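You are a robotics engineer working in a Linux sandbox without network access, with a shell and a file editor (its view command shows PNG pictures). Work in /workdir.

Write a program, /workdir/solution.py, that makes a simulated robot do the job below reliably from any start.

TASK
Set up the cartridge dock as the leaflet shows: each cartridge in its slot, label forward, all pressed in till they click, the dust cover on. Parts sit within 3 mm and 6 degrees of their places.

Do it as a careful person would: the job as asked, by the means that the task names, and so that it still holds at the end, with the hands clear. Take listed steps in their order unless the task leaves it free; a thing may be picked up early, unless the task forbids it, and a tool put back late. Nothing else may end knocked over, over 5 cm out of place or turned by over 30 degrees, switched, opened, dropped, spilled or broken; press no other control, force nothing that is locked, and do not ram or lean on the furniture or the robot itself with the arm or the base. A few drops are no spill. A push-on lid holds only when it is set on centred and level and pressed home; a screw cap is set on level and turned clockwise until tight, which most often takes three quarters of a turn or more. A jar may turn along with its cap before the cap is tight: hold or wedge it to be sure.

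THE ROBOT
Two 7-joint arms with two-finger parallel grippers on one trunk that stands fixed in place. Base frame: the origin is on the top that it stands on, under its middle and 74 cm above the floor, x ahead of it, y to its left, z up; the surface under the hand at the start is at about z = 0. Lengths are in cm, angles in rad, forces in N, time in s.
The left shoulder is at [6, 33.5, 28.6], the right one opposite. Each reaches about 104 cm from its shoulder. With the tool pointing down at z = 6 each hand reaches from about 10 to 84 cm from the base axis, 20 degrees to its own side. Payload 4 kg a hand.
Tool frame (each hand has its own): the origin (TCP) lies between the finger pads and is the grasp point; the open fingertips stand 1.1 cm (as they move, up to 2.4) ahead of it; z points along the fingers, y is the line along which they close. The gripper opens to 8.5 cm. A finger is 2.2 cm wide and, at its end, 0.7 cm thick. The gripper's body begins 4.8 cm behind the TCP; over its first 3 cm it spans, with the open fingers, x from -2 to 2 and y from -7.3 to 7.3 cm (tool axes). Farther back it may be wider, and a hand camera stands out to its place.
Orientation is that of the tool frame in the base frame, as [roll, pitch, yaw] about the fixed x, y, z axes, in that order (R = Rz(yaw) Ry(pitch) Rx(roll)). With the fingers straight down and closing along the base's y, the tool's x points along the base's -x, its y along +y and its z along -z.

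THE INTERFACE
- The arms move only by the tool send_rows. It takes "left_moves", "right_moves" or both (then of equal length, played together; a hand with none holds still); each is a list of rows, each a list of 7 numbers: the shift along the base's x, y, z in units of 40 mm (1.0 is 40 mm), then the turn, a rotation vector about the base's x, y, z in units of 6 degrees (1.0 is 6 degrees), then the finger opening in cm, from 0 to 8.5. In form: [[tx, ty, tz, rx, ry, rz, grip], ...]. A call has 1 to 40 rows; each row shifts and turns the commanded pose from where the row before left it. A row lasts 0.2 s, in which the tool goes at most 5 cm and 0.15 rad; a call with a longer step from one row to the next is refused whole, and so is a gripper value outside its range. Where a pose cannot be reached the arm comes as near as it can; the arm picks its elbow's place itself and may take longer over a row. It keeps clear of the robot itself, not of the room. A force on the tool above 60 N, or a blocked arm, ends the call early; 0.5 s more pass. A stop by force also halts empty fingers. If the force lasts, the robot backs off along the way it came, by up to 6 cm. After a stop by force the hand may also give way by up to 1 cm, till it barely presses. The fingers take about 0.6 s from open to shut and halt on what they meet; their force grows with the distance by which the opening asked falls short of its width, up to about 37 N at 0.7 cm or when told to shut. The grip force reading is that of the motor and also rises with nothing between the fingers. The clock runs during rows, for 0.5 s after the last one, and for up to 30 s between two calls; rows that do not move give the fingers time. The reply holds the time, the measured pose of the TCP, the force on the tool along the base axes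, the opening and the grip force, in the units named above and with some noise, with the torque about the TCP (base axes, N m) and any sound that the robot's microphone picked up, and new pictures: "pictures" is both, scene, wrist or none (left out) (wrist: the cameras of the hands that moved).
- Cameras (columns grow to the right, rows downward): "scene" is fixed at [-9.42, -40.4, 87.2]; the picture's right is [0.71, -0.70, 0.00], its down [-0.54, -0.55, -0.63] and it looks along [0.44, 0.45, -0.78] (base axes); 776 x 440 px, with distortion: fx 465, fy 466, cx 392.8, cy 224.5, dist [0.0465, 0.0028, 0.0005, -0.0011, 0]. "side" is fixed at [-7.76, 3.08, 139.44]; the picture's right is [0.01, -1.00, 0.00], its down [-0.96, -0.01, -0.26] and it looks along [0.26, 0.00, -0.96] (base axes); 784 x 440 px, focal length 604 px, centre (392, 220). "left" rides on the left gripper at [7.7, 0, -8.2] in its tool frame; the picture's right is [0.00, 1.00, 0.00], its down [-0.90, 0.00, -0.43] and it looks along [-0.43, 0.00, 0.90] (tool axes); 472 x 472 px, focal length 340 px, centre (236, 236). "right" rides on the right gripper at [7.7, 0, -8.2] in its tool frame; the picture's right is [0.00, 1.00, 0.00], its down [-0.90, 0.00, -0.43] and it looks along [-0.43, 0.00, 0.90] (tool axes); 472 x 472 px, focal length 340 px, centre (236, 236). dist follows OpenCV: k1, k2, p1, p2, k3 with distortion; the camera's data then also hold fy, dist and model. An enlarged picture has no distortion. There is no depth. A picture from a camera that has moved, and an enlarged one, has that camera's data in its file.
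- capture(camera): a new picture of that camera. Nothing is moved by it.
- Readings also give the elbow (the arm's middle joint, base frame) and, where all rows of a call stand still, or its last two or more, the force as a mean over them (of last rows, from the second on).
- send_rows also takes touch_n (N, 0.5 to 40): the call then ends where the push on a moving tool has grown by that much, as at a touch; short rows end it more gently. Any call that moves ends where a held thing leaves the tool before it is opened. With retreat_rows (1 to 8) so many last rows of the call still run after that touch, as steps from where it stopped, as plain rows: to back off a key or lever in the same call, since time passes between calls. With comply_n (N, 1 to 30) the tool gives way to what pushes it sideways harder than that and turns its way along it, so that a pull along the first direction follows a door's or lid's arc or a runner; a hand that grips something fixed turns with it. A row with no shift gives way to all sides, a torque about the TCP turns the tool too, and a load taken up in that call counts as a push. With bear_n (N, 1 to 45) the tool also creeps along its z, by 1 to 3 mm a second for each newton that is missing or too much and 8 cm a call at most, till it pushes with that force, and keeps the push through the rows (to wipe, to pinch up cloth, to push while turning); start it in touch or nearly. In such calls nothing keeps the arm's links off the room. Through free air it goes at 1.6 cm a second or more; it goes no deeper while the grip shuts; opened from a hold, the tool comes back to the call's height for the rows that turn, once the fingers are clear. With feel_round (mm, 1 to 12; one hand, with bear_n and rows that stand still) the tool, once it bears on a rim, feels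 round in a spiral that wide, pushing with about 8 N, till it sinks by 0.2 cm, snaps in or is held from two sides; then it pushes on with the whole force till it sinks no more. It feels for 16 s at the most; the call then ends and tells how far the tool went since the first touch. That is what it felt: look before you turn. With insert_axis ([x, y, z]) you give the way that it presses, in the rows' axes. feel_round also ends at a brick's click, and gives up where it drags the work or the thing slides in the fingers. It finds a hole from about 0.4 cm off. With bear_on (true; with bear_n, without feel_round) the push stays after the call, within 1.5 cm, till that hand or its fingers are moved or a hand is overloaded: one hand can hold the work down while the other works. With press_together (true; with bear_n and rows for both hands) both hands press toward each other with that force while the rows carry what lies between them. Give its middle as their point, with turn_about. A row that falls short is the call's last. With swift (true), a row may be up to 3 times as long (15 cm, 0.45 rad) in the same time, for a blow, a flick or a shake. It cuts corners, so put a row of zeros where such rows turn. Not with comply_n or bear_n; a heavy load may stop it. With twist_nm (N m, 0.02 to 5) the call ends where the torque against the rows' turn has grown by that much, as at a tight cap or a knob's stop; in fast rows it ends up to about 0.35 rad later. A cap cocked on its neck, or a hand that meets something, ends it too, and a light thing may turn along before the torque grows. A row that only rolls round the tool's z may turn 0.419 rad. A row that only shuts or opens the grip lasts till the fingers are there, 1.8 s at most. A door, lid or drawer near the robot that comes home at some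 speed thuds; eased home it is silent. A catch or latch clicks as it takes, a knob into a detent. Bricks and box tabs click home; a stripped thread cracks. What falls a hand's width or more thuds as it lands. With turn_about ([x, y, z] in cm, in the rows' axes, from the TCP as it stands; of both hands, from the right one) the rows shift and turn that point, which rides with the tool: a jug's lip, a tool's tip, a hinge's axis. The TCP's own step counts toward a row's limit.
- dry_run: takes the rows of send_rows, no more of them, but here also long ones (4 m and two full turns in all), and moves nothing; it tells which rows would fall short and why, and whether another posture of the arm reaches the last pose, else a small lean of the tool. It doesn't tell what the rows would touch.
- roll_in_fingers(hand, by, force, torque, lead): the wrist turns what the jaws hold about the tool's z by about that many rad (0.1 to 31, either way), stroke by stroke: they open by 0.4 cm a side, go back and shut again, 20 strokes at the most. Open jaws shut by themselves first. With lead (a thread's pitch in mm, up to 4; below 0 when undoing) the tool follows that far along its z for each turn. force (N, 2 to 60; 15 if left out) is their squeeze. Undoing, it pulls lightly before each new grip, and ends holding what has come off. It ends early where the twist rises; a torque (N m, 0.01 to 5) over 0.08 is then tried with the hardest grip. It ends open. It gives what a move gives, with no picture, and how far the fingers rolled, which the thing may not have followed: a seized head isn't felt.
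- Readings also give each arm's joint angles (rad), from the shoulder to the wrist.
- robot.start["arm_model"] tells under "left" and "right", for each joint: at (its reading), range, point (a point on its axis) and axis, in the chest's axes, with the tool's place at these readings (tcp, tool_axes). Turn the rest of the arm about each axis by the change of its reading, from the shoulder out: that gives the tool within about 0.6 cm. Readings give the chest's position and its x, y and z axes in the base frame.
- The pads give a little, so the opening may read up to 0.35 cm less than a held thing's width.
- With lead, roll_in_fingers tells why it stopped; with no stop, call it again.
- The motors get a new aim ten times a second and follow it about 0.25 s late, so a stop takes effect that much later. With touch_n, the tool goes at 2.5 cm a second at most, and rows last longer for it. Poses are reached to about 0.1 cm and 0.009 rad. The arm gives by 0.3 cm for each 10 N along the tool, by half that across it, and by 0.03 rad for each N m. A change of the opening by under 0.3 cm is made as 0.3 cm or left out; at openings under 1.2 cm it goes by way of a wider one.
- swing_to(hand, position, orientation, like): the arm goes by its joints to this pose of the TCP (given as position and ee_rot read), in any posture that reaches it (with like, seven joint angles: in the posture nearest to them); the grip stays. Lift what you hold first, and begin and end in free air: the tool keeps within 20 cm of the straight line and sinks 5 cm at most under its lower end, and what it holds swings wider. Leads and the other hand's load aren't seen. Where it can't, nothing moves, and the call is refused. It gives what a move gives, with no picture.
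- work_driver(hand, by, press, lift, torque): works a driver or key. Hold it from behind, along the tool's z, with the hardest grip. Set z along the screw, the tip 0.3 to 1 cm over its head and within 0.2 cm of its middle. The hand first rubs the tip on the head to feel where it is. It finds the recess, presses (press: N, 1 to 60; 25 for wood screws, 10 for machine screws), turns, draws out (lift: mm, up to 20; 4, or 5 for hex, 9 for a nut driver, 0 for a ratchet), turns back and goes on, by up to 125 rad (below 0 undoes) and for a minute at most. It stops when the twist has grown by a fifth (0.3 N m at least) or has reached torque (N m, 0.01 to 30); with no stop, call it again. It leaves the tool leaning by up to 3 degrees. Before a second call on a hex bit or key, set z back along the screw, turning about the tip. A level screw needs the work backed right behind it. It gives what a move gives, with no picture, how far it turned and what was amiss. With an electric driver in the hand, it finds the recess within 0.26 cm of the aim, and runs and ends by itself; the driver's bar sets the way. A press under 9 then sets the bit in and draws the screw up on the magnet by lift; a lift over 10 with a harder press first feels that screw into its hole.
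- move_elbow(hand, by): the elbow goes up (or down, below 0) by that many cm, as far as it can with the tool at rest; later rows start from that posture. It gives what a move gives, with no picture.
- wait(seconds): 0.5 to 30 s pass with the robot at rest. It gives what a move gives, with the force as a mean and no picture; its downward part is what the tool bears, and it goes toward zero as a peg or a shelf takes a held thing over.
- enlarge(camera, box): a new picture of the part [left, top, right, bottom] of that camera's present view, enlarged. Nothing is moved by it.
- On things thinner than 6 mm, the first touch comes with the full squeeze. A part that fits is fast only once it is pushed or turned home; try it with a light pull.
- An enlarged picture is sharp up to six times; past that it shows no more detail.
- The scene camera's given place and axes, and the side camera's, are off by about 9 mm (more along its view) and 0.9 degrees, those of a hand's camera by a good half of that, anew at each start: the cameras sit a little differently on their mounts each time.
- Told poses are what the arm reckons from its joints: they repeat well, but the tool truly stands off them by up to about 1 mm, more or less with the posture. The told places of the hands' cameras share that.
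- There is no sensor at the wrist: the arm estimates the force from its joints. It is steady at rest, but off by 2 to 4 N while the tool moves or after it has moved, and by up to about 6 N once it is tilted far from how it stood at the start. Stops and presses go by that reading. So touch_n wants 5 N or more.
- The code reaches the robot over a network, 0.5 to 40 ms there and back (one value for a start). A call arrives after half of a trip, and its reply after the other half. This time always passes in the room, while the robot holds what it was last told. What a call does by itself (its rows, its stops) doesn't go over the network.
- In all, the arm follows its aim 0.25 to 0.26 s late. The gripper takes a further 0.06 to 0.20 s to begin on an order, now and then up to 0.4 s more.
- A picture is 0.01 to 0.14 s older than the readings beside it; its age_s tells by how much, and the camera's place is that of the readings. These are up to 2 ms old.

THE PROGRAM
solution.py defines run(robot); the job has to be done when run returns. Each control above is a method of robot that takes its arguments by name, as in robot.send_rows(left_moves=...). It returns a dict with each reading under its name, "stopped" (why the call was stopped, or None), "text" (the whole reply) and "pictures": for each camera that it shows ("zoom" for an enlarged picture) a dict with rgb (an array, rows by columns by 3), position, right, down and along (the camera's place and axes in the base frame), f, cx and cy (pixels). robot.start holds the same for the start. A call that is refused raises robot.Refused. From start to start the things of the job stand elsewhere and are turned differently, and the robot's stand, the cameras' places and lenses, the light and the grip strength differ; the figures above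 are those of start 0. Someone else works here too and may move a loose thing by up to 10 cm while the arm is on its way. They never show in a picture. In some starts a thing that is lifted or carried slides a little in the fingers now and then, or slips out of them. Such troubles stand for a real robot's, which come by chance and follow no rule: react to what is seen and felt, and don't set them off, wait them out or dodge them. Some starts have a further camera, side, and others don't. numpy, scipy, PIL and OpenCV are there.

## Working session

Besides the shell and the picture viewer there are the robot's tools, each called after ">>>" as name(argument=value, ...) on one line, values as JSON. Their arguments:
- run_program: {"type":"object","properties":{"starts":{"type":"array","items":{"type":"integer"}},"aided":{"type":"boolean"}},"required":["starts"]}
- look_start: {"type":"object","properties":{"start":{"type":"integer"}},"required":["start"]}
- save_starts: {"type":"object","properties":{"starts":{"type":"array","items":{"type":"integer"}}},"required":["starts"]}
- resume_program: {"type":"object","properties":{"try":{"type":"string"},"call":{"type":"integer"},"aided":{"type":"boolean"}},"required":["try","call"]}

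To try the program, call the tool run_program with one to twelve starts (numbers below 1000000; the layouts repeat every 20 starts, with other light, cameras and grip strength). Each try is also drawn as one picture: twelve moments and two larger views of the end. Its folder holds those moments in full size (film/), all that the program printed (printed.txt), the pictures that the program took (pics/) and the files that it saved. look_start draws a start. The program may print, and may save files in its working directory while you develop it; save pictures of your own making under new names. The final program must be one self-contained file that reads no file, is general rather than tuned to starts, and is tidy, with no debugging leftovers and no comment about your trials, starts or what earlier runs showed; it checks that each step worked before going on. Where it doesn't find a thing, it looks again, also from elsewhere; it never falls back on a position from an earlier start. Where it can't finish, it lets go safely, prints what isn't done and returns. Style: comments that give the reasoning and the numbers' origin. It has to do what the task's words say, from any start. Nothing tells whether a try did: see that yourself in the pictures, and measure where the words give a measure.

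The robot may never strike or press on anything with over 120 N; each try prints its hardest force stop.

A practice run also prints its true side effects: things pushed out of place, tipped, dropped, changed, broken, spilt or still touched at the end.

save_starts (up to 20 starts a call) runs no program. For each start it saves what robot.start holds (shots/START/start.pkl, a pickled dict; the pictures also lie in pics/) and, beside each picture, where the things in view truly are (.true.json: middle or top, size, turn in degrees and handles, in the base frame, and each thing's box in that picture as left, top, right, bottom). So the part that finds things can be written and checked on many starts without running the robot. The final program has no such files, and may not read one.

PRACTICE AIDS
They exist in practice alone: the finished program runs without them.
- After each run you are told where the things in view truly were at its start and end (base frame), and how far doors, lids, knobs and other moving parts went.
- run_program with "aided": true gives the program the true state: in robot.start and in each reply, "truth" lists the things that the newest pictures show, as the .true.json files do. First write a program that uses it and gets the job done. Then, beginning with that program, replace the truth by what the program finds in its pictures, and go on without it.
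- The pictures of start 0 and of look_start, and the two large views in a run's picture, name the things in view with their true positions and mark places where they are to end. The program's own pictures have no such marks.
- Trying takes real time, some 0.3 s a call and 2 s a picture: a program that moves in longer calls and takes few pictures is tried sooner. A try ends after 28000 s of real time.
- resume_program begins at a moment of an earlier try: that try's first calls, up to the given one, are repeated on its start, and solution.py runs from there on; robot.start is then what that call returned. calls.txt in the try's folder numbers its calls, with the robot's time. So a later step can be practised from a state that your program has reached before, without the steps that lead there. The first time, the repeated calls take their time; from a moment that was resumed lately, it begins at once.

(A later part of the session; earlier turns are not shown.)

```bash
cd /workdir && cat src/55_fit.py src/60_scene.py
```

```text
# ----------------------------------------------------------------------------- fitting models to pictures
ANY, FLAT = (0, 1, 2, 3, 4, 5), (0, 1, 5)       # which shifts (0-2) and turns (3-5) a fit may use


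def patches(view, thing, T):
    """The thing's patches of one colour: their corners, their solid, and the colour that they show, if it is known.

    The faces of coloured plastic are lit so unequally that each one is taken by itself.
    """
    eye = np.linalg.solve(T, np.append(view.eye, 1))[:3]
    for solid in thing.outlined:
        if solid.tone not in COLOURS:
            yield apply(T, solid.vertices), solid, None
        for normal, face in solid.faces if solid.tone in COLOURS or solid.tone == "black" else ():
            # The sides of black things are too dark to tell from each other.
            if unit(eye - face[0]) @ normal > 0.2 and (solid.tone != "black" or T[2, :3] @ normal > 0.6):
                spots = apply(T, solid.spots[solid.normals @ normal > 0])
                pixels = view.project(spots)
                seen = view.sees(spots)
                matching = seen & (view.sample(view.tone(solid.tone), pixels) > 0.4)
                if matching.sum() > max(2, 0.4 * seen.sum()):
                    yield apply(T, face), solid, np.median(view.sample(view.image, pixels)[matching], axis=0)


def trace(view, vertices, tone, own, reach, blockers):
    """Looks across a patch's outline for its edge in the picture, up to reach cm to each side.

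    Gives, for each visible point of the outline: the point, the normal of the plane through the eye and the
    edge, the point's distance from that plane, how sure that distance is, and whether an edge was found.
    """
    if view.depth(vertices).min() < 1.5:
        return np.zeros((0, 9))
    pixels = view.project(vertices)
    ring = cv2.convexHull(pixels, returnPoints=False)[:, 0]
    ring = np.append(ring, ring[0])
    sides = np.diff(pixels[ring], axis=0)
    arc = np.concatenate([[0], np.cumsum(np.linalg.norm(sides, axis=1))])
    count = int(np.clip(arc[-1] / 5, 8, 120))
    side, share = np.divmod(np.interp((np.arange(count) + 0.5) / count * arc[-1], arc, np.arange(len(arc))), 1)
    side = side.astype(int)
    points = vertices[ring[side]] + share[:, None] * (vertices[ring[side + 1]] - vertices[ring[side]])
    visible = view.sees(points) & ~hidden(view.eye, points, blockers)
    if not visible.any():
        return np.zeros((0, 9))
    points, along = points[visible], unit(sides[side[visible]])
    outward, at, scale = along[:, ::-1] * [1, -1], view.project(points), view.f / view.depth(points)
    width = int(np.clip(reach * scale.mean(), 2, 60))
    steps = np.arange(-width - 4, width + 5)
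    lines = (at[:, None] + outward[:, None] * steps[:, None]).astype(np.float32)
    colour, clear = view.sample(view.image, lines), view.sample(view.clear, lines)
    if own is None:
        match = view.sample(view.tone(tone), lines)
    else:       # across one face, shading changes the colour by up to a fifth
        match = ramp(np.linalg.norm(colour - own, axis=2) / np.linalg.norm(own), 0.35, 0.1)
    # The edge is where the colour changes fastest, among the places where the patch ends.
    ends = np.clip(match[:, :-6] - match[:, 6:], 0, 1) * clear[:, :-6] * clear[:, 6:]
    strength = np.linalg.norm(colour[:, 4:-2] - colour[:, 2:-4], axis=2) * np.sqrt(ends)
    k = 1 + (strength * np.exp(-0.5 * (steps[3:-3] / (width + 2)) ** 2))[:, 1:-1].argmax(axis=1)
    before, peak, after = (strength[np.arange(len(k)), k + i] for i in (-1, 0, 1))
    offset = steps[3:-3][k] + np.clip(0.5 * (after - before) / np.maximum(2 * peak - before - after, 1e-6), -1, 1)
    found = (peak > 0.008) & (ends[np.arange(len(k)), k] > 0.2) & (np.abs(offset) < width + 0.5)
    edge = at + outward * offset[:, None]
    normals = unit(cross(view.rays(edge), view.rays(edge + along))) @ view.camera[:3, :3].T
    # An edge is good to about half a pixel; the arm's told pose and the models add 0.3 mm.
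    return np.column_stack([points, normals, ((points - view.eye) * normals).sum(axis=1), np.hypot(0.5 / scale, 0.03), found])


def trace_thing(view, thing, T, reach, blockers):
    own = thing.boxes(T, opaque=True)
    return np.vstack([np.zeros((0, 9))] + [
        trace(view, vertices, solid.tone, colour, reach, list(blockers) + (own[1:] if solid is thing.body else own[:1]))
        for vertices, solid, colour in patches(view, thing, T)])


def leverage(edges, origin):
    """How each edge distance changes with a small shift and turn of the thing, in the axes of origin."""
    normals = edges[:, 3:6] @ origin[:3, :3]
    return np.hstack([normals, cross((edges[:, :3] - origin[:3, 3]) @ origin[:3, :3], normals)])


def robust_step(J, edges, reach, damping):
    """The least-squares step that brings the outlines on to their edges, deaf to stray edges."""
    distance, sigma, found = edges[:, 6:].T
    step = np.zeros(J.shape[1])
    for tolerance in (reach / 2, reach / 3, reach / 5, reach / 5):
        weight = found / sigma ** 2 / (1 + ((distance + J @ step) / np.maximum(1.5 * sigma, tolerance)) ** 2) ** 2
        step = -np.linalg.solve(J.T @ (J * weight[:, None]) + np.diag(damping), J.T @ (weight * distance))
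    return step


def fit(thing, T, views, reaches, blockers=(), free=ANY, axes=None):
    """Moves the pose T until the thing's outlines lie on the edges in the views."""
    free = list(free)
    for reach in reaches:
        edges = np.vstack([trace_thing(view, thing, T, reach, blockers) for view in views])
        origin = pose(axes, T[:3, 3])
        step = np.zeros(6)
        step[free] = robust_step(leverage(edges, origin)[:, free], edges, reach, np.array([20, 20, 20, 150, 150, 150])[free])
        if thing.body.cylinder:     # nothing shows its turn about its own axis, so that is left alone
            axis = T[:3, 2] @ origin[:3, :3]
            step[3:] -= axis * (axis @ step[3:])
        T = origin @ twist(step) @ np.linalg.inv(origin) @ T
    return T


def support(thing, T, views, blockers=()):
    """The share of the visible outline that lies on an edge, and how many of its points are visible."""
    edges = np.vstack([trace_thing(view, thing, T, 0.3, blockers) for view in views])
    good = (edges[:, 8] > 0) & (np.abs(edges[:, 6]) < 2.5 * edges[:, 7])
    return good.sum() / max(len(edges), 1), len(edges)


def evidence(thing, poses, views, blockers=()):
    """For each pose: the area in cm² that shows the right material less twice the area that doesn't, and all area."""
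    gain, seen = np.zeros(len(poses)), np.zeros(len(poses))
    R, origins = poses[:, :3, :3], poses[:, None, :3, 3]
    for solid in [*thing.solids, *thing.marks]:
        if solid.tone in ("glass", None):
            continue
        points = solid.spots @ R.transpose(0, 2, 1) + origins
        others = [other.box for other in thing.solids if other is not solid and other.tone not in ("hole", "glass")]
        for view in views:
            eye = (view.eye - origins) @ R
            area = np.maximum((solid.normals * unit(eye - solid.spots)).sum(axis=-1), 0) * view.sees(points)
            if area.any():
                area *= ~hidden(eye, solid.spots, others) & ~hidden(view.eye, points, blockers)
                area *= view.f / 10 / np.maximum(view.depth(origins), 20)       # near views count for more
                gain += (area * (3 * view.sample(view.tone(solid.tone), view.project(points)) - 2)).sum(axis=1)
                seen += area.sum(axis=1)
    return gain, seen


def calibrate(dock, views, sightings):
    """Finds the dock's pose together with each camera's place on its mount and each arm's offset.

    Views from opposite sides may at first disagree by 3 cm. So the first round starts from the sightings:
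    for each view, the pose at which it alone shows the dock.
    """
    arms = list(dict.fromkeys(view.arm for view in views))
    for reach, tolerance in ((0.3, 8), (0.7, 0.7), (0.5, 0.5), (0.3, 0.3), (0.2, 0.2), (0.15, 0.15)):
        edges, J, origin = [], [], shift(dock.pose[:3, 3])
        for view, T in sightings.items():
            found = trace_thing(view, dock, T, reach, ())
            found[:, :3] = apply(dock.pose @ np.linalg.inv(T), found[:, :3])
            found[:, 6] = ((found[:, :3] - view.eye) * found[:, 3:6]).sum(axis=1)
            moved = leverage(found, origin)
            own = -np.hstack([leverage(found, view.camera), moved[:, :2]])
            edges.append(found)
            J.append(np.hstack([moved[:, FLAT], *(own * (arm is view.arm) for arm in arms)]))
        damping = [1, 1, 150] + [20, 20, 20, 4e4, 4e4, 4e4, 500, 500] * len(arms)
        step = robust_step(np.vstack(J), np.vstack(edges), tolerance, damping)
        dock.pose = origin @ twist([step[0], step[1], 0, 0, 0, step[2]]) @ np.linalg.inv(origin) @ dock.pose
        for arm, change in zip(arms, step[3:].reshape(-1, 8)):
            arm.mount = arm.mount @ twist(change)
            arm.correct(np.append(change[6:], 0))
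        for view in views:
            view.place()
        sightings = dict.fromkeys(views, dock.pose)

# ----------------------------------------------------------------------------- finding things
def table_grid(step, z):
    """Points over all of the table that the hands can reach."""
    x, y = np.meshgrid(np.arange(4, 66, step), np.arange(-59, 60, step), indexing="ij")
    return np.stack([x, y, np.full(x.shape, z)], axis=-1)


def unexplained(view, things):
    """The pixels of a view that show neither the robot nor one of these things; the bare deck counts as free."""
    mask = np.ones_like(view.clear)
    solids = [(thing.pose @ solid.box[0], solid.size, thing.name == "dock" and solid is thing.body)
              for thing in things for solid in thing.solids if solid.tone != "glass"]
    for T, size, free in sorted(solids + [(*box, False) for box in ROOM[3:]], key=lambda solid: solid[0][2, 3]):
        points = apply(T, corners((0, 0, 0), np.add(size, -0.2 if free else 0.2)))
        if view.depth(points).min() > 1:
            view.paint(mask, points, int(free))
    return mask & view.clear


def match_plan(views, tone, z, step, weight, radius, yaws, known=()):
    """Lays a pattern, weight(x, y), on the views as seen from above at the height z.

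    Gives the best score at each grid point (1 is a full match), and the poses that go with them.
    """
    grid = table_grid(step, z)
    total, count = np.zeros((2,) + grid.shape[:2], np.float32)
    for view in views:
        pixels = view.project(grid)
        seen = view.sample(unexplained(view, known), pixels)
        total += seen * (2 * view.sample(view.tone(tone), pixels) - 1)
        count += seen
    plan, n = total / np.maximum(count, 1), int(radius / step)
    around = np.stack([*np.mgrid[-n:n + 1, -n:n + 1] * step, np.zeros((2 * n + 1,) * 2)], axis=-1)
    scores = []
    for yaw in yaws:
        kernel = weight(*np.moveaxis(apply(turn(Z, -yaw), around), -1, 0)[:2]).astype(np.float32)
        scores.append(cv2.filter2D(plan, -1, kernel / np.abs(kernel).sum(), borderType=cv2.BORDER_CONSTANT))
    best = np.argmax(scores, axis=0)
    return np.max(scores, axis=0), lambda i: shift(grid.reshape(-1, 3)[i]) @ turn(Z, yaws[best.flat[i]])


def beyond(x, y, size):
    """How far points lie outside a rectangle round the origin; below 0 they are inside."""
    return np.maximum(np.abs(x) - size[0] / 2, np.abs(y) - size[1] / 2)


def blobs(views, masks, part, count):
    """The places on and over the table where the views agree on a patch of the part's material."""
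    grid = np.array([table_grid(0.7, z) for z in np.arange(0.7, 11.5, 0.7)])
    total, seen = np.zeros((2,) + grid.shape[:3], np.float32)
    for view, mask in zip(views, masks):
        width = 0.3 * part.body.size.max() * view.f / max(view.eye[2] - 2, 12) / 4
        patch = cv2.resize(ramp(view.tone(part.body.tone), 0.5, 1) * mask, None, fx=0.25, fy=0.25, interpolation=cv2.INTER_AREA)
        response = cv2.GaussianBlur(patch, (0, 0), width) - cv2.GaussianBlur(patch, (0, 0), 2.5 * width)
        pixels = view.project(grid)
        there = view.sample(view.clear, pixels)
        total += there * np.sqrt(np.maximum(view.sample(response, (pixels - 1.5) / 4), 0))
        seen += there
    score = total / (seen + 0.7)
    tops = np.flatnonzero((score == ndimage.maximum_filter(score, (9, 7, 7))) & (score > 0.1))
    return grid.reshape(-1, 3)[tops[np.argsort(-score.flat[tops])[:count]]]


# Poses to start a fit from: each face up, level or leaning by 30 degrees, at every 15 degrees round.
ATTITUDES = np.array([turn(Z, yaw) @ lean @ face for face in (np.eye(4), turn(X, 90), turn(Y, 90))
                      for lean in (np.eye(4), turn(X, 30), turn(X, -30), turn(Y, 30), turn(Y, -30))
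                      for yaw in range(0, 180, 15)])


def unlike(part, poses, count):
    """The first few poses whose bodies point in different directions, by 25 degrees or more."""
    size = part.body.size
    axes = poses[:, :3, :3][..., np.abs(np.log(size / np.median(size))) > 0.1]
    chosen, left = [], np.ones(len(poses), bool)
    while left.any() and len(chosen) < count:
        chosen.append(left.argmax())
        left &= np.abs((axes * axes[chosen[-1]]).sum(axis=1)).min(axis=1) < 0.9
    return poses[chosen]


class Scene:
    """What is known of the things on the table."""

    def __init__(self):
        self.parts, self.holders = make_parts(), []
        self.knob, self.cover = self.parts[-2:]
        self.dock, self.board, self.leaflet = make_dock(), make_board(), make_leaflet()

    def things(self, without=()):
        return [thing for thing in [self.dock, self.board, self.leaflet, *self.holders, *self.parts]
                if thing.pose is not None and thing not in without]

    def loose(self):
        return [part for part in self.parts if part.seat is None and part.arm is None]

    def boxes(self, without=(), opaque=False):
        return [box for thing in self.things(without) for box in thing.boxes(opaque=opaque)]

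    def near(self, place, distance, without=(), opaque=False):
        ball = np.append(place, 0)[None]
        return [box for box in self.boxes(without, opaque) if gap_to_boxes(ball, [box]) < distance]

    def blockers(self, thing, T):
        """The boxes that may hide a part of this thing from a camera above."""
        return self.near(T[:3, 3], 6 + np.linalg.norm(thing.vertices, axis=1).max(), (thing, self.board), opaque=True)

    def move_dock(self, T):
        self.dock.pose = T
        for part in self.parts:
            if part.seat is not None:
                part.pose = T @ part.seat

    def find_dock(self, views, near=None):
        """The white deck with its six slots, which lie off its middle and so tell which way round it stands."""
        def pattern(x, y):
            slot = np.min([beyond(x - sx, y - sy, (1.1, 3.5)) for sx, sy, _ in SLOTS], axis=0) < 0
            out = beyond(x, y, self.dock.body.size)
            return np.select([slot, out < 0, out < 2], [-3, 1, -1])

        yaws = np.arange(0, 360, 5) if near is None else [yaw_of(near)]
        scores, place = match_plan(views, "white", DECK, 0.4, pattern, 17, yaws)
        if near is not None:
            scores *= np.linalg.norm(table_grid(0.4, DECK) - near[:3, 3], axis=-1) < 4.5
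        return place(scores.argmax()) if scores.max() > 0.3 else None

    def sight_dock(self, views, near):
        """For each view that shows the dock well: the pose at which it does."""
        sightings = {}
        for view in views:
            if (T := self.find_dock([view], near)) is not None:
                T = fit(self.dock, T, [view], (1.2, 0.9, 0.6, 0.4, 0.3))
                if support(self.dock, T, [view])[0] > 0.6:
                    sightings[view] = T
        return sightings

    def follow_dock(self, views, T=None, reaches=(0.6, 0.4, 0.2, 0.15)):
        """The dock stands loose, so its pose is measured anew before it is used. Tells whether it was there."""
        T = self.dock.pose if T is None else T
        blockers = [(T @ np.linalg.solve(self.dock.pose, box[0]), box[1]) if part.seat is not None else box
                    for part in self.parts if part.pose is not None for box in part.boxes(opaque=True)]
        T = fit(self.dock, T, views, reaches, blockers, FLAT)
        share, count = support(self.dock, T, views, blockers)
        if share > 0.5 and count > 30:
            self.move_dock(T)
        return share > 0.5 and count > 30

    def find_board(self, views):
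        def pattern(x, y):
            out = beyond(x, y, self.board.body.size)
            return -np.sign(out) * (np.abs(out) < 3)

        scores, place = match_plan(views, "board", BOARD_TOP, 0.6, pattern, 42, np.arange(-90, 90, 3))
        self.board.pose = fit(self.board, place(scores.argmax()), views, (1.5, 0.8, 0.4, 0.2), self.dock.boxes(), FLAT)

    def off_board(self, place):
        """How far a place lies outside the board's edge; below 0 it is on the board."""
        return beyond(*apply(np.linalg.inv(self.board.pose), place)[:2], self.board.body.size)

    def find_leaflet(self, views):
        """It stands beyond the board and leans back by 27 degrees."""
        poses = np.array([shift((x, y, 0)) @ turn(Y, 27) for x in np.arange(46, 56, 2) for y in np.arange(-30, 40, 2)])
        gain, seen = evidence(self.leaflet, poses, views)
        T = fit(self.leaflet, poses[(gain + seen / 2).argmax()], views, (3, 3, 2, 1.5, 0.8, 0.4), free=FLAT)
        self.leaflet.pose = T if support(self.leaflet, T, views)[0] > 0.3 else None

    def find_holders(self, views):
        """The black frames that are fixed square on the board: one size for cartridges and one for the stick."""
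        # The knob, and the plug of a lying part, can pass for a holder; a standing part has its plug in one.
        filled = [box for part in self.loose() if part.pose is not None
                  for box in part.boxes()[:1 if part.pose[2, 2] > 0.7 else None]]

        def vacant(T):
            return gap_to_boxes(np.append(T[:3, 3] - 0.4 * Z, 0)[None], filled) > 0

        def plain(thing, T, blockers):
            T = fit(thing, T, views, (0.5, 0.3, 0.2), blockers, free=(0, 1))
            share, count = support(thing, T, views, blockers)
            return share * (count > 40 and evidence(thing, T[None], views, blockers)[0][0] > 0), T

        self.holders = [holder for holder in self.holders if vacant(holder.pose) and not self.missing(holder, views)]
        yaw = yaw_of(self.board.pose)
        for size in ((2.8, 4.8), (1.9, 2.8)):
            def pattern(x, y):
                out = beyond(x, y, size)
                return np.select([out < -0.9, out < -0.7, out < 0, out < 0.7], [-1, 0, 1, -0.5])

            known = self.things((self.board, self.leaflet))
            scores, place = match_plan(views, "black", HOLDER_TOP, 0.2, pattern, 3.6, (yaw, yaw + 90), known)
            tops = np.flatnonzero((scores == ndimage.maximum_filter(scores, 13)) & (scores > 0.15))
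            for top in tops[np.argsort(-scores.flat[tops])][:12]:
                holder, T = make_holder(size), place(top)
                if (vacant(T) and self.off_board(T[:3, 3]) < -1
                        and all(apart(T, other.pose)[0] > 2.5 for other in self.holders)):
                    blockers = self.blockers(holder, T)
                    share, holder.pose = plain(holder, T, blockers)
                    if share > 0.5 and share > plain(self.knob, shift(-0.2 * Z) @ T, blockers)[0]:
                        self.holders.append(holder)

    def missing(self, thing, views):
        """Whether the views show the thing's place plainly, and the thing is not there."""
        (gain,), (seen,) = evidence(thing, thing.pose[None], views, self.blockers(thing, thing.pose))
        return seen > 0.6 * np.sort(thing.body.size)[:2].prod() and gain < -0.8 * seen

    def settle(self, part, views, blockers):
        """A part that lies all but level on the board or the table does so exactly, which the pictures can't tell."""
        T = part.pose
        up = max(np.vstack([T[:3, :3].T, -T[:3, :3].T]), key=lambda axis: axis[2])
        level = pose(Rot.align_vectors([Z], [up])[0].as_matrix() @ T[:3, :3], T[:3, 3])
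        drop = part.lowest(level) - BOARD_TOP * (self.off_board(T[:3, 3]) < 0)
        if angle_between(up, Z) < 4.5 and abs(drop) < 0.3:
            part.pose = fit(part, shift(-drop * Z) @ level, views, (0.3, 0.2, 0.15), blockers, FLAT)

    def turn_right(self, part, T, views, blockers):
        """Of the poses that give the same outline, the one that the plug, label or hole speaks for."""
        poses = T @ part.twins
        gain, seen = evidence(part, poses, views, blockers)
        # Where the pictures leave it open, the part is taken to stand upright, and turned as in the dock.
        score = gain + seen.max() * (0.004 * poses[:, 2, 2] + 0.002 * poses[:, :3, 0] @ self.dock.pose[:3, 0])
        return poses[(score - 99 * (part.lowest(poses) < -1.5)).argmax()]

    def rate(self, part, T, views, blockers):
        """How well a pose explains the views; 0 if the part is not plainly there."""
        (gain,), (seen,) = evidence(part, T[None], views, blockers)
        share, count = support(part, T, views, blockers)
        return (gain + seen / 2) * share if share > 0.45 and count > 15 and gain > 0 and part.lowest(T) > -0.7 else 0

    def examine(self, part, centre, views):
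        """The best pose for a part near this centre, and its rating."""
        blockers = self.blockers(part, shift(centre))
        nearest = sorted(views, key=lambda view: view.depth(centre))[:4]
        # A rough match of the colours comes first: the attitudes in turn with the place.
        for step in (0.7, 0.35):
            poses = (shift(centre) @ ATTITUDES[:, None] @ part.twins).reshape(-1, 4, 4)
            gain = evidence(part, poses, nearest)[0] + 3 * poses[:, 2, 2] - 99 * (part.lowest(poses) < -1.5)
            poses = poses[np.argsort(-gain)]
            level = np.abs(poses[:, 2, :3]).max(axis=1) > 0.99
            poses = np.vstack([unlike(part, poses[level], 3), unlike(part, poses[~level], 3)])
            poses = np.array([shift(d) for d in itertools.product((-step, 0, step), repeat=3)]) @ poses[:, None]
            gain = evidence(part, poses.reshape(-1, 4, 4), nearest)[0].reshape(len(poses), -1)
            poses = poses[np.arange(len(poses)), gain.argmax(axis=1)]
            centre = poses[gain.max(axis=1).argmax(), :3, 3]
        poses = [fit(part, T, views, (0.8,), blockers, free=(0, 1, 2)) for T in poses]
        if part.pose is not None and np.linalg.norm(part.pose[:3, 3] - centre) < 2:
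            poses.append(part.pose)
        best, rating = None, 0
        for T in poses:
            T = self.turn_right(part, fit(part, T, views, (0.8, 0.6, 0.5, 0.4), blockers), views, blockers)
            T = fit(part, T, views, (0.3, 0.2, 0.2), blockers)
            if (new := self.rate(part, T, views, blockers)) > rating:
                best, rating = T, new
        return best, rating

    def search(self, part, views):
        """Looks for a part all over these views. Gives the likely places if it was not found."""
        black = part.body.tone == "black"
        known = [thing for thing in self.things((part, self.board)) if black or thing in self.parts]
        centres = list(blobs(views, [unexplained(view, known) for view in views], part, 4 if black else 2))
        # The leaflet shows the parts as well.
        drawn = self.leaflet.boxes() if self.leaflet.pose is not None else []
        centres = [centre for centre in centres if gap_to_boxes(np.append(centre, 0.4)[None], drawn) > 0]
        if part.pose is not None:
            centres.sort(key=lambda centre: np.linalg.norm(centre - part.pose[:3, 3]) > 2.5)
            if not self.missing(part, views):
                centres = [centre for centre in centres if np.linalg.norm(centre - part.pose[:3, 3]) < 2.5][:1]
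                centres.append(part.pose[:3, 3])
        found, solid = [], [TABLE, *self.boxes((part,))]
        for centre in centres:
            showing = [view for view in views if view.sees(centre + corners((0, 0, 0), 2)).mean() > 0.3]
            T, rating = self.examine(part, centre, showing) if len(showing) > 1 else (None, 0)
            # A true find rests on something.
            if (rating and gap_to_boxes(np.append(T[:3, 3], 0.2)[None], drawn) > 0
                    and gap_to_boxes(np.pad(apply(T, part.vertices), ((0, 0), (0, 1))), solid) < 0.7):
                found.append((rating / len(showing), T, showing))
                if part.pose is not None and apart(T, part.pose)[0] < 1:
                    break
        if found:
            _, part.pose, part.views = max(found, key=lambda find: find[0])
            return []
        if part.pose is not None and self.missing(part, views):
            part.pose, part.hint = None, part.pose[:3, 3]
        return centres

    def review(self, views, target=None):
        """Brings the loose parts up to date, all of them or those round a target. Gives places for the unfound."""
        # Black things come last, as plugs and holders have to be told from them; the cover's handle before the knob.
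        places = {}
        for black in (False, True):
            for part in self.loose()[::-1]:
                if (part.body.tone == "black") == black and (
                        target is None or part.pose is None or np.linalg.norm(part.pose[:3, 3] - target) < 11
                        or self.missing(part, views)):
                    places[part] = self.search(part, views)
            if not black:
                self.find_holders(views)
        return places
```

```bash
cd /workdir && cat src/80_plans.py src/40_arms.py
```

```text
# ----------------------------------------------------------------------------- choosing grips
# Costs are in the unit of Mover.effort: about one for each radian that the arm has to swing.
STANDOFF = 8.0      # straight ways in and out are this long; that clears the seated cartridges
PLAY = 1.2          # the fingers open this much wider than a part; half of it where there is no more room
HANDOVER, SET_DOWN = 3.0, 12.0      # what these detours cost


def backed(T, distance):
    """The tool pose T, drawn back along its fingers."""
    return T @ shift(-distance * Z)


def hand_sweep(tools, width, play):
    """The hand's balls on its way in to each of these poses, and closed there."""
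    stages = [(width + play, back) for back in (0, 1.5, 4, STANDOFF)] + [(width, 0)]
    return np.concatenate([place_balls(backed(tools, back), hand_balls(round(opening, 1))) for opening, back in stages], axis=-2)


def hand_gap(tools, width, play, boxes):
    """The least gap between that sweep and the boxes; the fingertips alone rule most poses out."""
    gap = gap_to_boxes(place_balls(tools, hand_balls(round(width + play, 1))[[0, 5, FINGER_BALLS, FINGER_BALLS + 5]]), boxes)
    gap[gap > 0] = gap_to_boxes(hand_sweep(tools[gap > 0], width, play), boxes)
    return gap


def tilt_of(tools):
    return np.degrees(np.arccos(np.clip(-tools[..., 2, 2], -1, 1)))


class Planner(Looker):
    """Chooses by which grips, and with which arms, a part gets from where it is to where it belongs."""

    def resting(self, arm):
        return arm.body(self.rest_posture(arm), 8.5)

    def seating_cost(self, part, pinch, grips, goal):
        """What it costs to press the part home by each of these grips; endless where the hand has no room."""
        goal = self.scene.dock.pose @ goal
        tools, (share, middle) = goal @ grips, pinch.contact(grips)
        cost = tilt_of(tools) / 7.5 + 3 * (1 - share) + 2 * np.linalg.norm(middle[:, :2], axis=1)
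        fair = (tilt_of(tools) < 50) & (share > 0.25)
        boxes = self.scene.near(goal[:3, 3], 16, (part,)) + part.boxes(goal)[1:]
        gap = hand_gap(tools[fair], pinch.width, PLAY, boxes)
        cost[fair] += np.where(gap > 0.15, 5 * np.maximum(0.5 - gap, 0), np.inf)
        cost[~fair] = np.inf
        return cost

    def plan_seating(self, arm, part, pinch, grip, start=None):
        """The best way to the dock with this grip: (cost, goal, posture over the goal) or None."""
        plans = []
        for goal in part.goals:
            cost = self.seating_cost(part, pinch, grip[None], goal)[0]
            tool = self.scene.dock.pose @ goal @ grip
            way = np.isfinite(cost) and self.reach_in(arm, tool, STANDOFF * Z, pinch.width, self.resting(arm.other), start)
            if way:
                plans.append((cost + 0.4 * way[2], goal, way[0]))
        return min(plans, key=lambda plan: plan[0], default=None)

    def seating_grips(self, part):
        """The grips that are good for pressing the part home, the best first: (cost, pinch, grip)."""
        grips = []
        for pinch in part.pinches:
            upright = pinch.grips[tilt_of(pinch.grips) < 35]
            costs = self.seating_cost(part, pinch, upright, part.goals[0])
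            grips += [(cost, pinch, grip) for cost, grip in zip(costs, upright) if np.isfinite(cost)]
        return sorted(grips, key=lambda entry: entry[0])

    @staticmethod
    def second_grips(pinch, grip, wanted):
        """Those of the wanted grips that the other hand can take while this grip holds the part."""
        giver, found = hand_sweep(grip, pinch.width, PLAY), []
        count = len(hand_balls(0))
        holding = np.vstack([giver[:count], giver[-count:]])
        for cost, second, other in wanted:
            if len(found) >= 6 and cost > min(found)[0]:
                break
            if angle_between(grip[:3, 2], other[:3, 2]) > 70:
                taker = hand_sweep(other, second.width, PLAY)
                gap = min(gap_to_balls(taker[:count], holding), 9)
                if gap > 0.25:
                    gap = min(gap_to_balls(taker, holding), gap_to_balls(giver, taker[-count:]))
                if gap > 0.25:
                    found.append((cost + 4 * max(0.8 - gap, 0), len(found), second, other))
        return [(cost, second, other) for cost, _, second, other in sorted(found)]

    def pick_grips(self, part, without):
        """The grips for which there is room round the part, the best first: (cost, pinch, play, grip)."""
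        ground = [TABLE, *self.scene.board.boxes(), *part.boxes()[1:]]
        around = self.scene.near(part.pose[:3, 3], 16, (part, self.scene.board, *without))
        found = []
        for pinch in part.pinches:
            grips = pinch.grips[tilt_of(part.pose @ pinch.grips) < 62]
            grips = grips[hand_gap(part.pose @ grips, pinch.width + 0.4 * (len(part.solids) > 1), PLAY, ground) > 0.17]
            share, middle = pinch.contact(grips)
            base = (pinch.cost + 4 * (1 - share) + 0.5 * np.linalg.norm(middle - part.middle, axis=1)
                    + tilt_of(part.pose @ grips) / 20)
            for play in (PLAY, PLAY / 2):
                gap = hand_gap(part.pose @ grips, pinch.width, play, around)
                cost = base + 5 * np.maximum(0.6 - gap, 0) + 1.5 * (play < PLAY)
                # After a setback the choice is shaken up, so that the same grip is not tried over and over.
                cost += self.random.uniform(0, 0.5 * part.setbacks, len(cost))
                found += [(cost[i], pinch, play, grips[i]) for i in np.flatnonzero(gap > 0.1)]
        return sorted(found, key=lambda entry: entry[0])

    def plan_pick(self, part, without=(), aside=False):
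        """The best way to take a part, counting what follows: (cost, arm, pinch, play, grip) or None."""
        wanted, plans, tried = [] if aside else self.seating_grips(part), [], {}
        for cost, pinch, play, grip in self.pick_grips(part, without):
            if plans and cost + 2 > min(plan[0] for plan in plans):
                break
            # Grips that differ only in where the pads lie are reached alike, so the best three will do.
            kind = (id(pinch), grip[:3, :3].round(2).tobytes())
            ways = tried.setdefault(kind, [0, {}])
            ways[0] += 1
            if ways[0] > 3:
                continue
            tool = part.pose @ grip
            for arm in self.arms:
                if arm not in ways[1]:
                    ways[1][arm] = self.reach_in(arm, tool, -STANDOFF * tool[:3, 2], pinch.width + play, self.resting(arm.other))
            if not any(ways[1].values()):
                continue
            second = self.second_grips(pinch, grip, wanted)
            detour = 0 if aside else HANDOVER + 1 + second[0][0] if second else SET_DOWN
            for arm, way in ways[1].items():
                if way:
                    direct = None if aside else self.plan_seating(arm, part, pinch, grip, way[0])
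                    plans.append((cost + 0.5 * way[2] + min(detour, direct[0] if direct else np.inf), arm, pinch, play, grip))
        return min(plans, key=lambda plan: plan[0], default=None)

    def free_places(self, part, xs, ys):
        """Places on the board or the bare table, with the room round each, the roomiest first."""
        places = np.array([(x, y, 0) for x in xs for y in ys], float)
        off = np.array([self.scene.off_board(place) for place in places])
        places[:, 2] = np.where(off < 0, BOARD_TOP, 0)
        room = gap_to_boxes(np.pad(places + Z, ((0, 0), (0, 1)))[:, None], self.scene.boxes((part, self.scene.board)) + ROOM)
        room = np.minimum(room, np.abs(off) + 1)
        return [(places[i], room[i]) for i in np.argsort(-room)]

    def plan_handover(self, giver):
        """Where and how the hands meet: (cost, pinch, grip, the giver's posture) or None."""
        part, taker, plans = giver.held, giver.other, []
        # They meet low and beside the dock, so that a part that slips out falls on to open ground.
        places = [place + 15 * Z for place, _ in self.free_places(part, (32, 38), range(-20, 21, 4))[:1]]
        places.append(np.array([35, 0, 21]))
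        seconds = self.second_grips(giver.pinch, giver.grip, self.seating_grips(part))
        for (cost, pinch, grip), place in itertools.product(seconds[:6], places):
            onward = self.plan_seating(taker, part, pinch, grip, self.rest_posture(taker))
            if not onward or (plans and cost + place[2] / 3 > min(plan[0] for plan in plans) - 4):
                continue
            # The hands slant down towards each other, each from its own side.
            a, b = giver.grip[:3, 2], grip[:3, 2]
            opposed = angle_between(a, b) > 150
            between = frame(a - b, grip[:3, 0] if opposed else -a - b)
            for yaw, lean in itertools.product((0, -30, 30, -60, 60), range(0, 360, 45) if opposed else (0, -30, 30)):
                T = shift(place) @ turn(Z, yaw + 90 + 90 * giver.side) @ turn(Y, lean) @ np.linalg.inv(between)
                giving, taking = T @ giver.grip, T @ grip
                if min(hand_gap(np.array([giving, taking]), 4, 0, self.obstacles(giver))) < 1.5:
                    continue
                first = self.reach_in(giver, giving, -STANDOFF * giving[:3, 2], giver.gap, self.resting(taker))
                second = first and self.reach_in(taker, taking, -STANDOFF * taking[:3, 2], pinch.width + PLAY,
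                                                 giver.behind_fingers(first[1]), self.rest_posture(taker))
                if second:
                    swings = first[2] + second[2] + np.abs(second[1] - onward[2]).max()
                    plans.append((cost + place[2] / 3 + 0.5 * swings, pinch, grip, first[1]))
        return min(plans, key=lambda plan: plan[0], default=None)

    def plan_set_down(self, arm, away_from=None):
        """A free place and a steady attitude for the held part: (its pose, the posture over it) or None."""
        part = arm.held
        size = np.linalg.norm(part.vertices[:, :2], axis=1).max()
        # A centimetre of room for the next grip is worth 10 cm of way from the middle of this arm's ground.
        options = sorted(self.free_places(part, range(16, 50, 2), range(-48, 49, 2)),
                         key=lambda option: np.linalg.norm(option[0] - (34, 20 * arm.side, 0)) - 10 * min(option[1], size + 4))
        places = [] if away_from is None else [away_from]
        for place, room in options:
            if room > size + 1 and len(places) < 6 and all(np.linalg.norm(place - other) > 10 for other in places):
                places.append(place)
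        places = places if away_from is None else places[1:]
        # The lower its middle, the steadier it lies; upright is worth 1.5 cm, since that may spare a handover.
        faces = [np.eye(4), turn(X, 180), turn(X, 90), turn(X, -90), turn(Y, 90), turn(Y, -90)]
        faces.sort(key=lambda face: (face[2, :3] @ part.middle - part.lowest(face)) - 1.5 * face[2, 2])
        for face, place in itertools.product(faces, places):
            poses = np.array([shift(place - part.lowest(face) * Z) @ turn(Z, yaw) @ face for yaw in range(0, 360, 30)])
            boxes = [TABLE, *self.scene.near(place, 20, (part,))]
            poses = poses[(hand_gap(poses @ arm.grip, arm.pinch.width, PLAY, boxes) > 0.05) & (tilt_of(poses @ arm.grip) < 80)]
            ways = [(T, self.reach_in(arm, T @ arm.grip, STANDOFF * Z, arm.gap, self.resting(arm.other))) for T in poses]
            if ways := [(way[2], T, way[0]) for T, way in ways if way]:
                return min(ways, key=lambda way: way[0])[1:]
        return None

# ----------------------------------------------------------------------------- moving the arms
LEVERS = np.array([60, 60, 36, 48, 30, 30, 15])     # about how far, in cm, a radian of each joint moves the hand


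class Setback(Exception):
    """A step did not work out; the caller looks again and tries anew."""


class Refusal(Setback):
    """The robot refused a call, and nothing has moved."""


class Arm:
    """One arm: its readings, its last orders and what it holds."""

    def __init__(self, name, start):
        self.name = name
        self.side = 1 if name == "left" else -1
        self.chain = Chain(start["arm_model"][name], pose(np.array(start["chest axes"]).T, start["chest position"]))
        self.foot = np.array(string_of_balls(self.chain.base + 2 * Z, self.chain.base + 24 * Z, 5.2, 9))
        self.offset = np.zeros(3)   # from the tool's told place to its true one
        self.opening = 8.5
        self.mount = np.eye(4)      # from the camera's told pose to its true one
        self.white = np.ones(3)     # the colour that this camera shows for white
        self.held = None            # the part in the fingers
        self.pinch = None           # the faces by which it is held
        self.grip = None            # the tool's pose in that part's frame
        self.way_out = None         # the pose to back out to while the hand is among things
        self.other = None
        self.read(start)

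    def read(self, reply):
        def value(key):
            return np.array(reply[f"{self.name}_{key}"], float)

        self.tool = pose(Rot.from_euler("xyz", value("ee_rot")).as_matrix(), value("position") + self.offset)
        self.q, self.force, self.gap = value("joint angles"), value("contact_force"), float(value("finger_gap"))
        if self.held:
            self.held.pose = self.tool @ np.linalg.inv(self.grip)

    def correct(self, change):
        """Takes in that the arm truly stands this much off its told place."""
        self.offset = self.offset + change
        self.chain.points = self.chain.points + change
        self.chain.tool, self.tool = shift(change) @ self.chain.tool, shift(change) @ self.tool

    def balls(self, q=None, opening=None):
        """The links and the hand, in the postures q."""
        tool, joints, _ = self.chain.forward(self.q[None] if q is None else q)
        return link_balls(joints), place_balls(tool, hand_balls(round(self.gap if opening is None else opening, 1)))

    def body(self, q=None, opening=None):
        """All balls of the arm in one posture."""
        links, hand = self.balls(None if q is None else q[None], opening)
        return np.vstack([self.foot, links[0], hand[0]])

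    def behind_fingers(self, q):
        """The arm without its fingers, for checks that have to come close to those."""
        links, hand = self.balls(q[None])
        return np.vstack([self.foot, links[0], hand[0, 2 * FINGER_BALLS:]])

    def load(self, q):
        tool = self.chain.forward(q)[0]
        return place_balls(tool @ np.linalg.inv(self.grip), self.held.balls)


class Mover:
    """Plans and runs the arms' moves, clear of the room, of each other and of what is on the table."""

    def __init__(self, robot, obstacles):
        self.robot = robot
        self.obstacles = obstacles
        self.left, self.right = self.arms = [Arm(name, robot.start) for name in ("left", "right")]
        self.left.other, self.right.other = self.right, self.left
        self.random = np.random.default_rng(0)

    def call(self, control, **arguments):
        try:
            reply = getattr(self.robot, control)(**arguments)
        except self.robot.Refused as refusal:
            raise Refusal(f"{control} was refused: {refusal}") from None
        if "left_position" in reply:
            for arm in self.arms:
                arm.read(reply)
        for arm in self.arms:
            # The pads give by up to 0.35 cm; fingers that are closer still have lost their hold.
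            if arm.held and arm.gap < arm.pinch.width - 0.4:
                part, arm.held = arm.held, None
                part.arm, part.pose, part.hint = None, None, part.pose[:3, 3] * [1, 1, 0] + 2 * Z
                raise Setback(f"the {part.name} slipped out of the {arm.name} hand")
        return reply

    @staticmethod
    def rest_posture(arm):
        """Upper arm upright and hand high, so that the other hand reaches the table under it."""
        q = np.array([0.35 * arm.side, -0.3, 0, 1.5, 0, 1.6, 0]) * arm.chain.signs
        q[6] = np.clip(arm.q[6], -2.6, 2.6)
        if abs(arm.q[4]) > np.pi / 2:       # a wrist that is flipped over stays so
            q[4:6] = 2.9 * np.sign(arm.q[4]), -q[5]
        return q

    def room_gap(self, arm, q, other=None, opening=None):
        """The least gap between the arm and the room, the mast, its own foot or the other arm."""
        links, hand = arm.balls(q, opening)
        hand = hand[:, COARSE]
        both = np.concatenate([links, hand], axis=1)
        around = np.vstack([MAST, arm.other.body() if other is None else other])
        own = [gap_to_balls(balls, np.vstack([arm.foot, upper])) for balls, upper in zip(hand, links[:, :7])]
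        return np.min([gap_to_boxes(both, ROOM), gap_to_balls(both, around), own,
                       gap_to_boxes(links, self.obstacles(arm)) - 1], axis=0)

    def free_gap(self, arm, q, other=None, opening=None):
        """As room_gap, and the hand and its load have to clear the things on the table by 1 cm more."""
        boxes = self.obstacles(arm)
        gap = np.minimum(self.room_gap(arm, q, other, opening), gap_to_boxes(arm.balls(q, opening)[1], boxes) - 1)
        if arm.held:
            load = arm.load(q)
            around = np.vstack([MAST, arm.foot, arm.other.body() if other is None else other])
            gap = np.min([gap, gap_to_boxes(load, boxes + ROOM) - 0.5, gap_to_balls(load, around)], axis=0)
        return gap

    def effort(self, arm, q, start=None):
        """What a posture costs: the way there, joints near their stops and an upper arm that leans back."""
        way = np.abs(q - (arm.q if start is None else start))
        return (way.max(axis=1) + 0.15 * way.sum(axis=1) + 6 * np.maximum(0.3 - arm.chain.slack(q), 0)
                + 4 * np.maximum(-q[:, 1] - 0.1, 0) + np.maximum(np.abs(q[:, 0]) - 1.5, 0))

    def posture(self, arm, goal, other=None, margin=2.5):
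        """The cheapest posture in free air for a tool pose, with its cost, or None."""
        q = arm.chain.solve(goal)
        cost = self.effort(arm, q)
        for batch in np.array_split(np.argsort(cost)[:16], 4):
            if len(batch):
                free = batch[self.free_gap(arm, q[batch], other) > margin]
                if len(free):
                    return q[free[0]], cost[free[0]]
        return None

    def reach_in(self, arm, goal, away, opening, other=None, start=None, margin=0.8):
        """Postures for a straight move between goal and goal shifted by away: (outer, inner, cost) or None."""
        inner = arm.chain.solve(goal)
        inner = inner[np.argsort(self.effort(arm, inner, start))[:18]]
        if not len(inner):
            return None
        q, gap, sound = inner, self.room_gap(arm, inner, other, opening), np.ones(len(inner), bool)
        for share in (1 / 3, 2 / 3, 1):
            before = q
            q, arrived = arm.chain.refine(q, shift(share * np.asarray(away)) @ goal, steps=4)
            sound &= arrived & (arm.chain.slack(q) > 0.06) & (np.abs(q - before).max(axis=1) < 0.35)
            gap = np.minimum(gap, self.room_gap(arm, q, other, opening))
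        # The robot itself balks at about 1 cm from its own body, so gaps near that cost the most.
        cost = (self.effort(arm, q, start) + 0.7 * np.maximum(3 - gap, 0) + 4 * np.maximum(1.7 - gap, 0)
                + 6 * np.maximum(0.25 - arm.chain.slack(inner), 0))
        cost[~sound | (gap < margin)] = np.inf
        best = cost.argmin()
        return (q[best], inner[best], cost[best]) if np.isfinite(cost[best]) else None

    def low_ways(self, arm, goal):
        """Ways on which the fingertips go all but straight while the joints bring the hand round, the lowest first."""
        start, end = arm.chain.forward(np.array([arm.q, goal]))[0][:, :3, 3]
        count = int(max(np.abs(goal - arm.q).max() / 0.6, np.linalg.norm(end - start) / 10)) + 2
        share = np.linspace(0, 1, count + 1)[1:-1, None]
        arch = np.sin(np.pi * share)
        for attempt in range(120):
            stray = self.random.normal(0, min(max(attempt - 4, 0) / 40, 1), 9)
            q = arm.q + share * (goal - arm.q) + arch * 0.5 * stray[:7]
            height = attempt % 5 * (1.5 + attempt / 50)
            places = start + share * (end - start) + arch * 4 * np.append(stray[7:], 0) + np.sqrt(arch) * height * Z
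            q, arrived = arm.chain.refine(q, np.array([shift(place) for place in places]), turned=False)
            if arrived.all() and arm.chain.slack(q).min() > 0.08:
                yield [arm.q, *q, goal]

    def route(self, arm, goal):
        """Postures to pass through to the goal, or None.

        Where no plain way is free, two trees of free ways grow from the ends till they meet.
        """
        ends = list(zip((arm.q, goal), self.free_gap(arm, np.array([arm.q, goal]))))

        def advance(a, b):
            """The last free posture on the straight way from a to b; b itself if all of the way is free."""
            way = np.linspace(a, b, int(np.abs(b - a) @ LEVERS / 3) + 3)
            for first in range(1, len(way), 12):
                q = way[first:first + 12]
                # An end of the way may lie closer to things than the 2 cm that are kept in between.
                need = np.min([np.minimum(gap - 0.3 + 2 * np.abs(q - end).max(axis=1), 2) for end, gap in ends], axis=0)
                blocked = self.free_gap(arm, q) < need
                if blocked.any():
                    return way[max(first + blocked.argmax() - 2, 0)]
            return b

        def grow(tree, target):
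            """A tree is a list of ways from its root; the one that ends nearest to the target is carried on."""
            way = min(tree, key=lambda way: np.linalg.norm((way[-1] - target) * LEVERS))
            tree.append(way + [advance(way[-1], target)])
            return tree[-1]

        def shorten(way):
            last = next(i for i in range(len(way) - 1, 0, -1) if i == 1 or advance(way[0], way[i]) is way[i])
            return [way[0]] + (shorten(way[last:]) if last < len(way) - 1 else [way[-1]])

        def cost(way):
            height = arm.chain.forward(np.array(way))[0][:, 2, 3].max()
            return np.abs(np.diff(way, axis=0)).max(axis=1).sum() + 0.3 * len(way) + (height / 3 if arm.held else 0)

        # A load always goes low: what slips out then falls no more than a hand's length, and stays on the table.
        if not arm.held and advance(arm.q, goal) is goal:
            return [arm.q, goal]
        for way in self.low_ways(arm, goal):
            if all(advance(a, b) is b for a, b in itertools.pairwise(way)):
                return way if arm.held else shorten(way)
        trees, found = ([[arm.q]], [[goal]]), []
        for attempt in range(400 if ends[1][1] > -1.5 else 0):
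            side = attempt % 2
            target = arm.q + self.random.uniform() * (goal - arm.q) + self.random.normal(0, min(0.2 + attempt / 150, 0.9), 7)
            first = grow(trees[side], np.clip(target, arm.chain.low + 0.1, arm.chain.high - 0.1))
            second = grow(trees[1 - side], first[-1])
            if second[-1] is first[-1]:
                found.append(shorten((first + second[-2::-1])[::1 - 2 * side]))
            if len(found) > 4:
                break
        return min(found, key=cost, default=None)

    def travel(self, arm, goal):
        """Goes by the joints to a posture, if there is a clear way. Tells whether it got there."""
        stops = self.route(arm, goal)
        return stops is not None and all(self.swing_leg(arm, a, b) for a, b in itertools.pairwise(stops))

    def swing(self, arm, goal):
        if not self.travel(arm, goal):
            raise Setback(f"the {arm.name} arm finds no clear way")

    def swing_leg(self, arm, a, b):
        """One straight piece of a way by the joints. Tells whether the robot went along with it."""
        if np.abs(b - a).max() < 0.004:
            return True
        tools = arm.chain.forward(np.linspace(a, b, 9))[0]
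        path = tools[:, :3, 3]
        # swing_to allows 20 cm of bulge and 5 cm of sag; well within that it goes straight by the joints.
        if (np.linalg.norm(path - np.linspace(path[0], path[-1], 9), axis=1).max() < 14
                and path[:, 2].min() > path[[0, -1], 2].min() - 3.5):
            try:
                reply = self.call("swing_to", hand=arm.name, position=(path[-1] - arm.offset).tolist(), like=b.tolist(),
                                  orientation=Rot.from_matrix(tools[-1, :3, :3]).as_euler("xyz").tolist())
                return self.arrived(arm, tools[-1], reply)
            except Refusal:     # it wants a wide berth round a load; short pieces of the way can go by rows
                if np.abs(b - a).max() < 0.2:
                    return self.arrived(arm, tools[-1], self.rows(arm, tools[-1]))
        return self.swing_leg(arm, a, (a + b) / 2) and self.swing_leg(arm, (a + b) / 2, b)

    def rest(self, arm):
        if np.abs(arm.q - self.rest_posture(arm)).max() > 0.3:
            self.swing(arm, self.rest_posture(arm))

    def rows(self, arm, goal=None, opening=None, step=2.0, still=0, **options):
        """A straight move at step cm a row, then some still rows; gives the robot's reply."""
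        goal = arm.tool if goal is None else goal
        arm.opening = arm.opening if opening is None else float(np.clip(opening, 0, 8.5))
        way = goal[:3, 3] - arm.tool[:3, 3]
        spin = np.degrees(Rot.from_matrix(goal[:3, :3] @ arm.tool[:3, :3].T).as_rotvec())
        count = int(min(np.ceil(max(np.linalg.norm(way) / step, np.linalg.norm(spin) / 5) - 1e-3), 40 - still))
        # A row counts shifts in units of 4 cm and turns in units of 6 degrees.
        moves = [[*(way / count / 4).tolist(), *(spin / count / 6).tolist(), arm.opening] for _ in range(count)]
        moves += [[0, 0, 0, 0, 0, 0, arm.opening]] * max(still, 1 - count)
        return self.call("send_rows", **{f"{arm.name}_moves": moves}, **options)

    def line(self, arm, goal, step=2.0, **options):
        """A straight move that has to arrive."""
        if not self.arrived(arm, goal, self.rows(arm, goal, step=step, **options)):
            raise Setback(f"the {arm.name} hand fell short of its goal")

    @staticmethod
    def arrived(arm, goal, reply):
        distance, angle = apart(arm.tool, goal)
        if reply["stopped"] and distance > 0.45:
            raise Setback(f"the {arm.name} hand met something {distance:.1f} cm before its goal")
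        return distance < 0.7 and angle < 4

    def fingers(self, arm, opening):
        if abs(opening - arm.opening) > 0.01:
            self.rows(arm, opening=opening, still=2)
```

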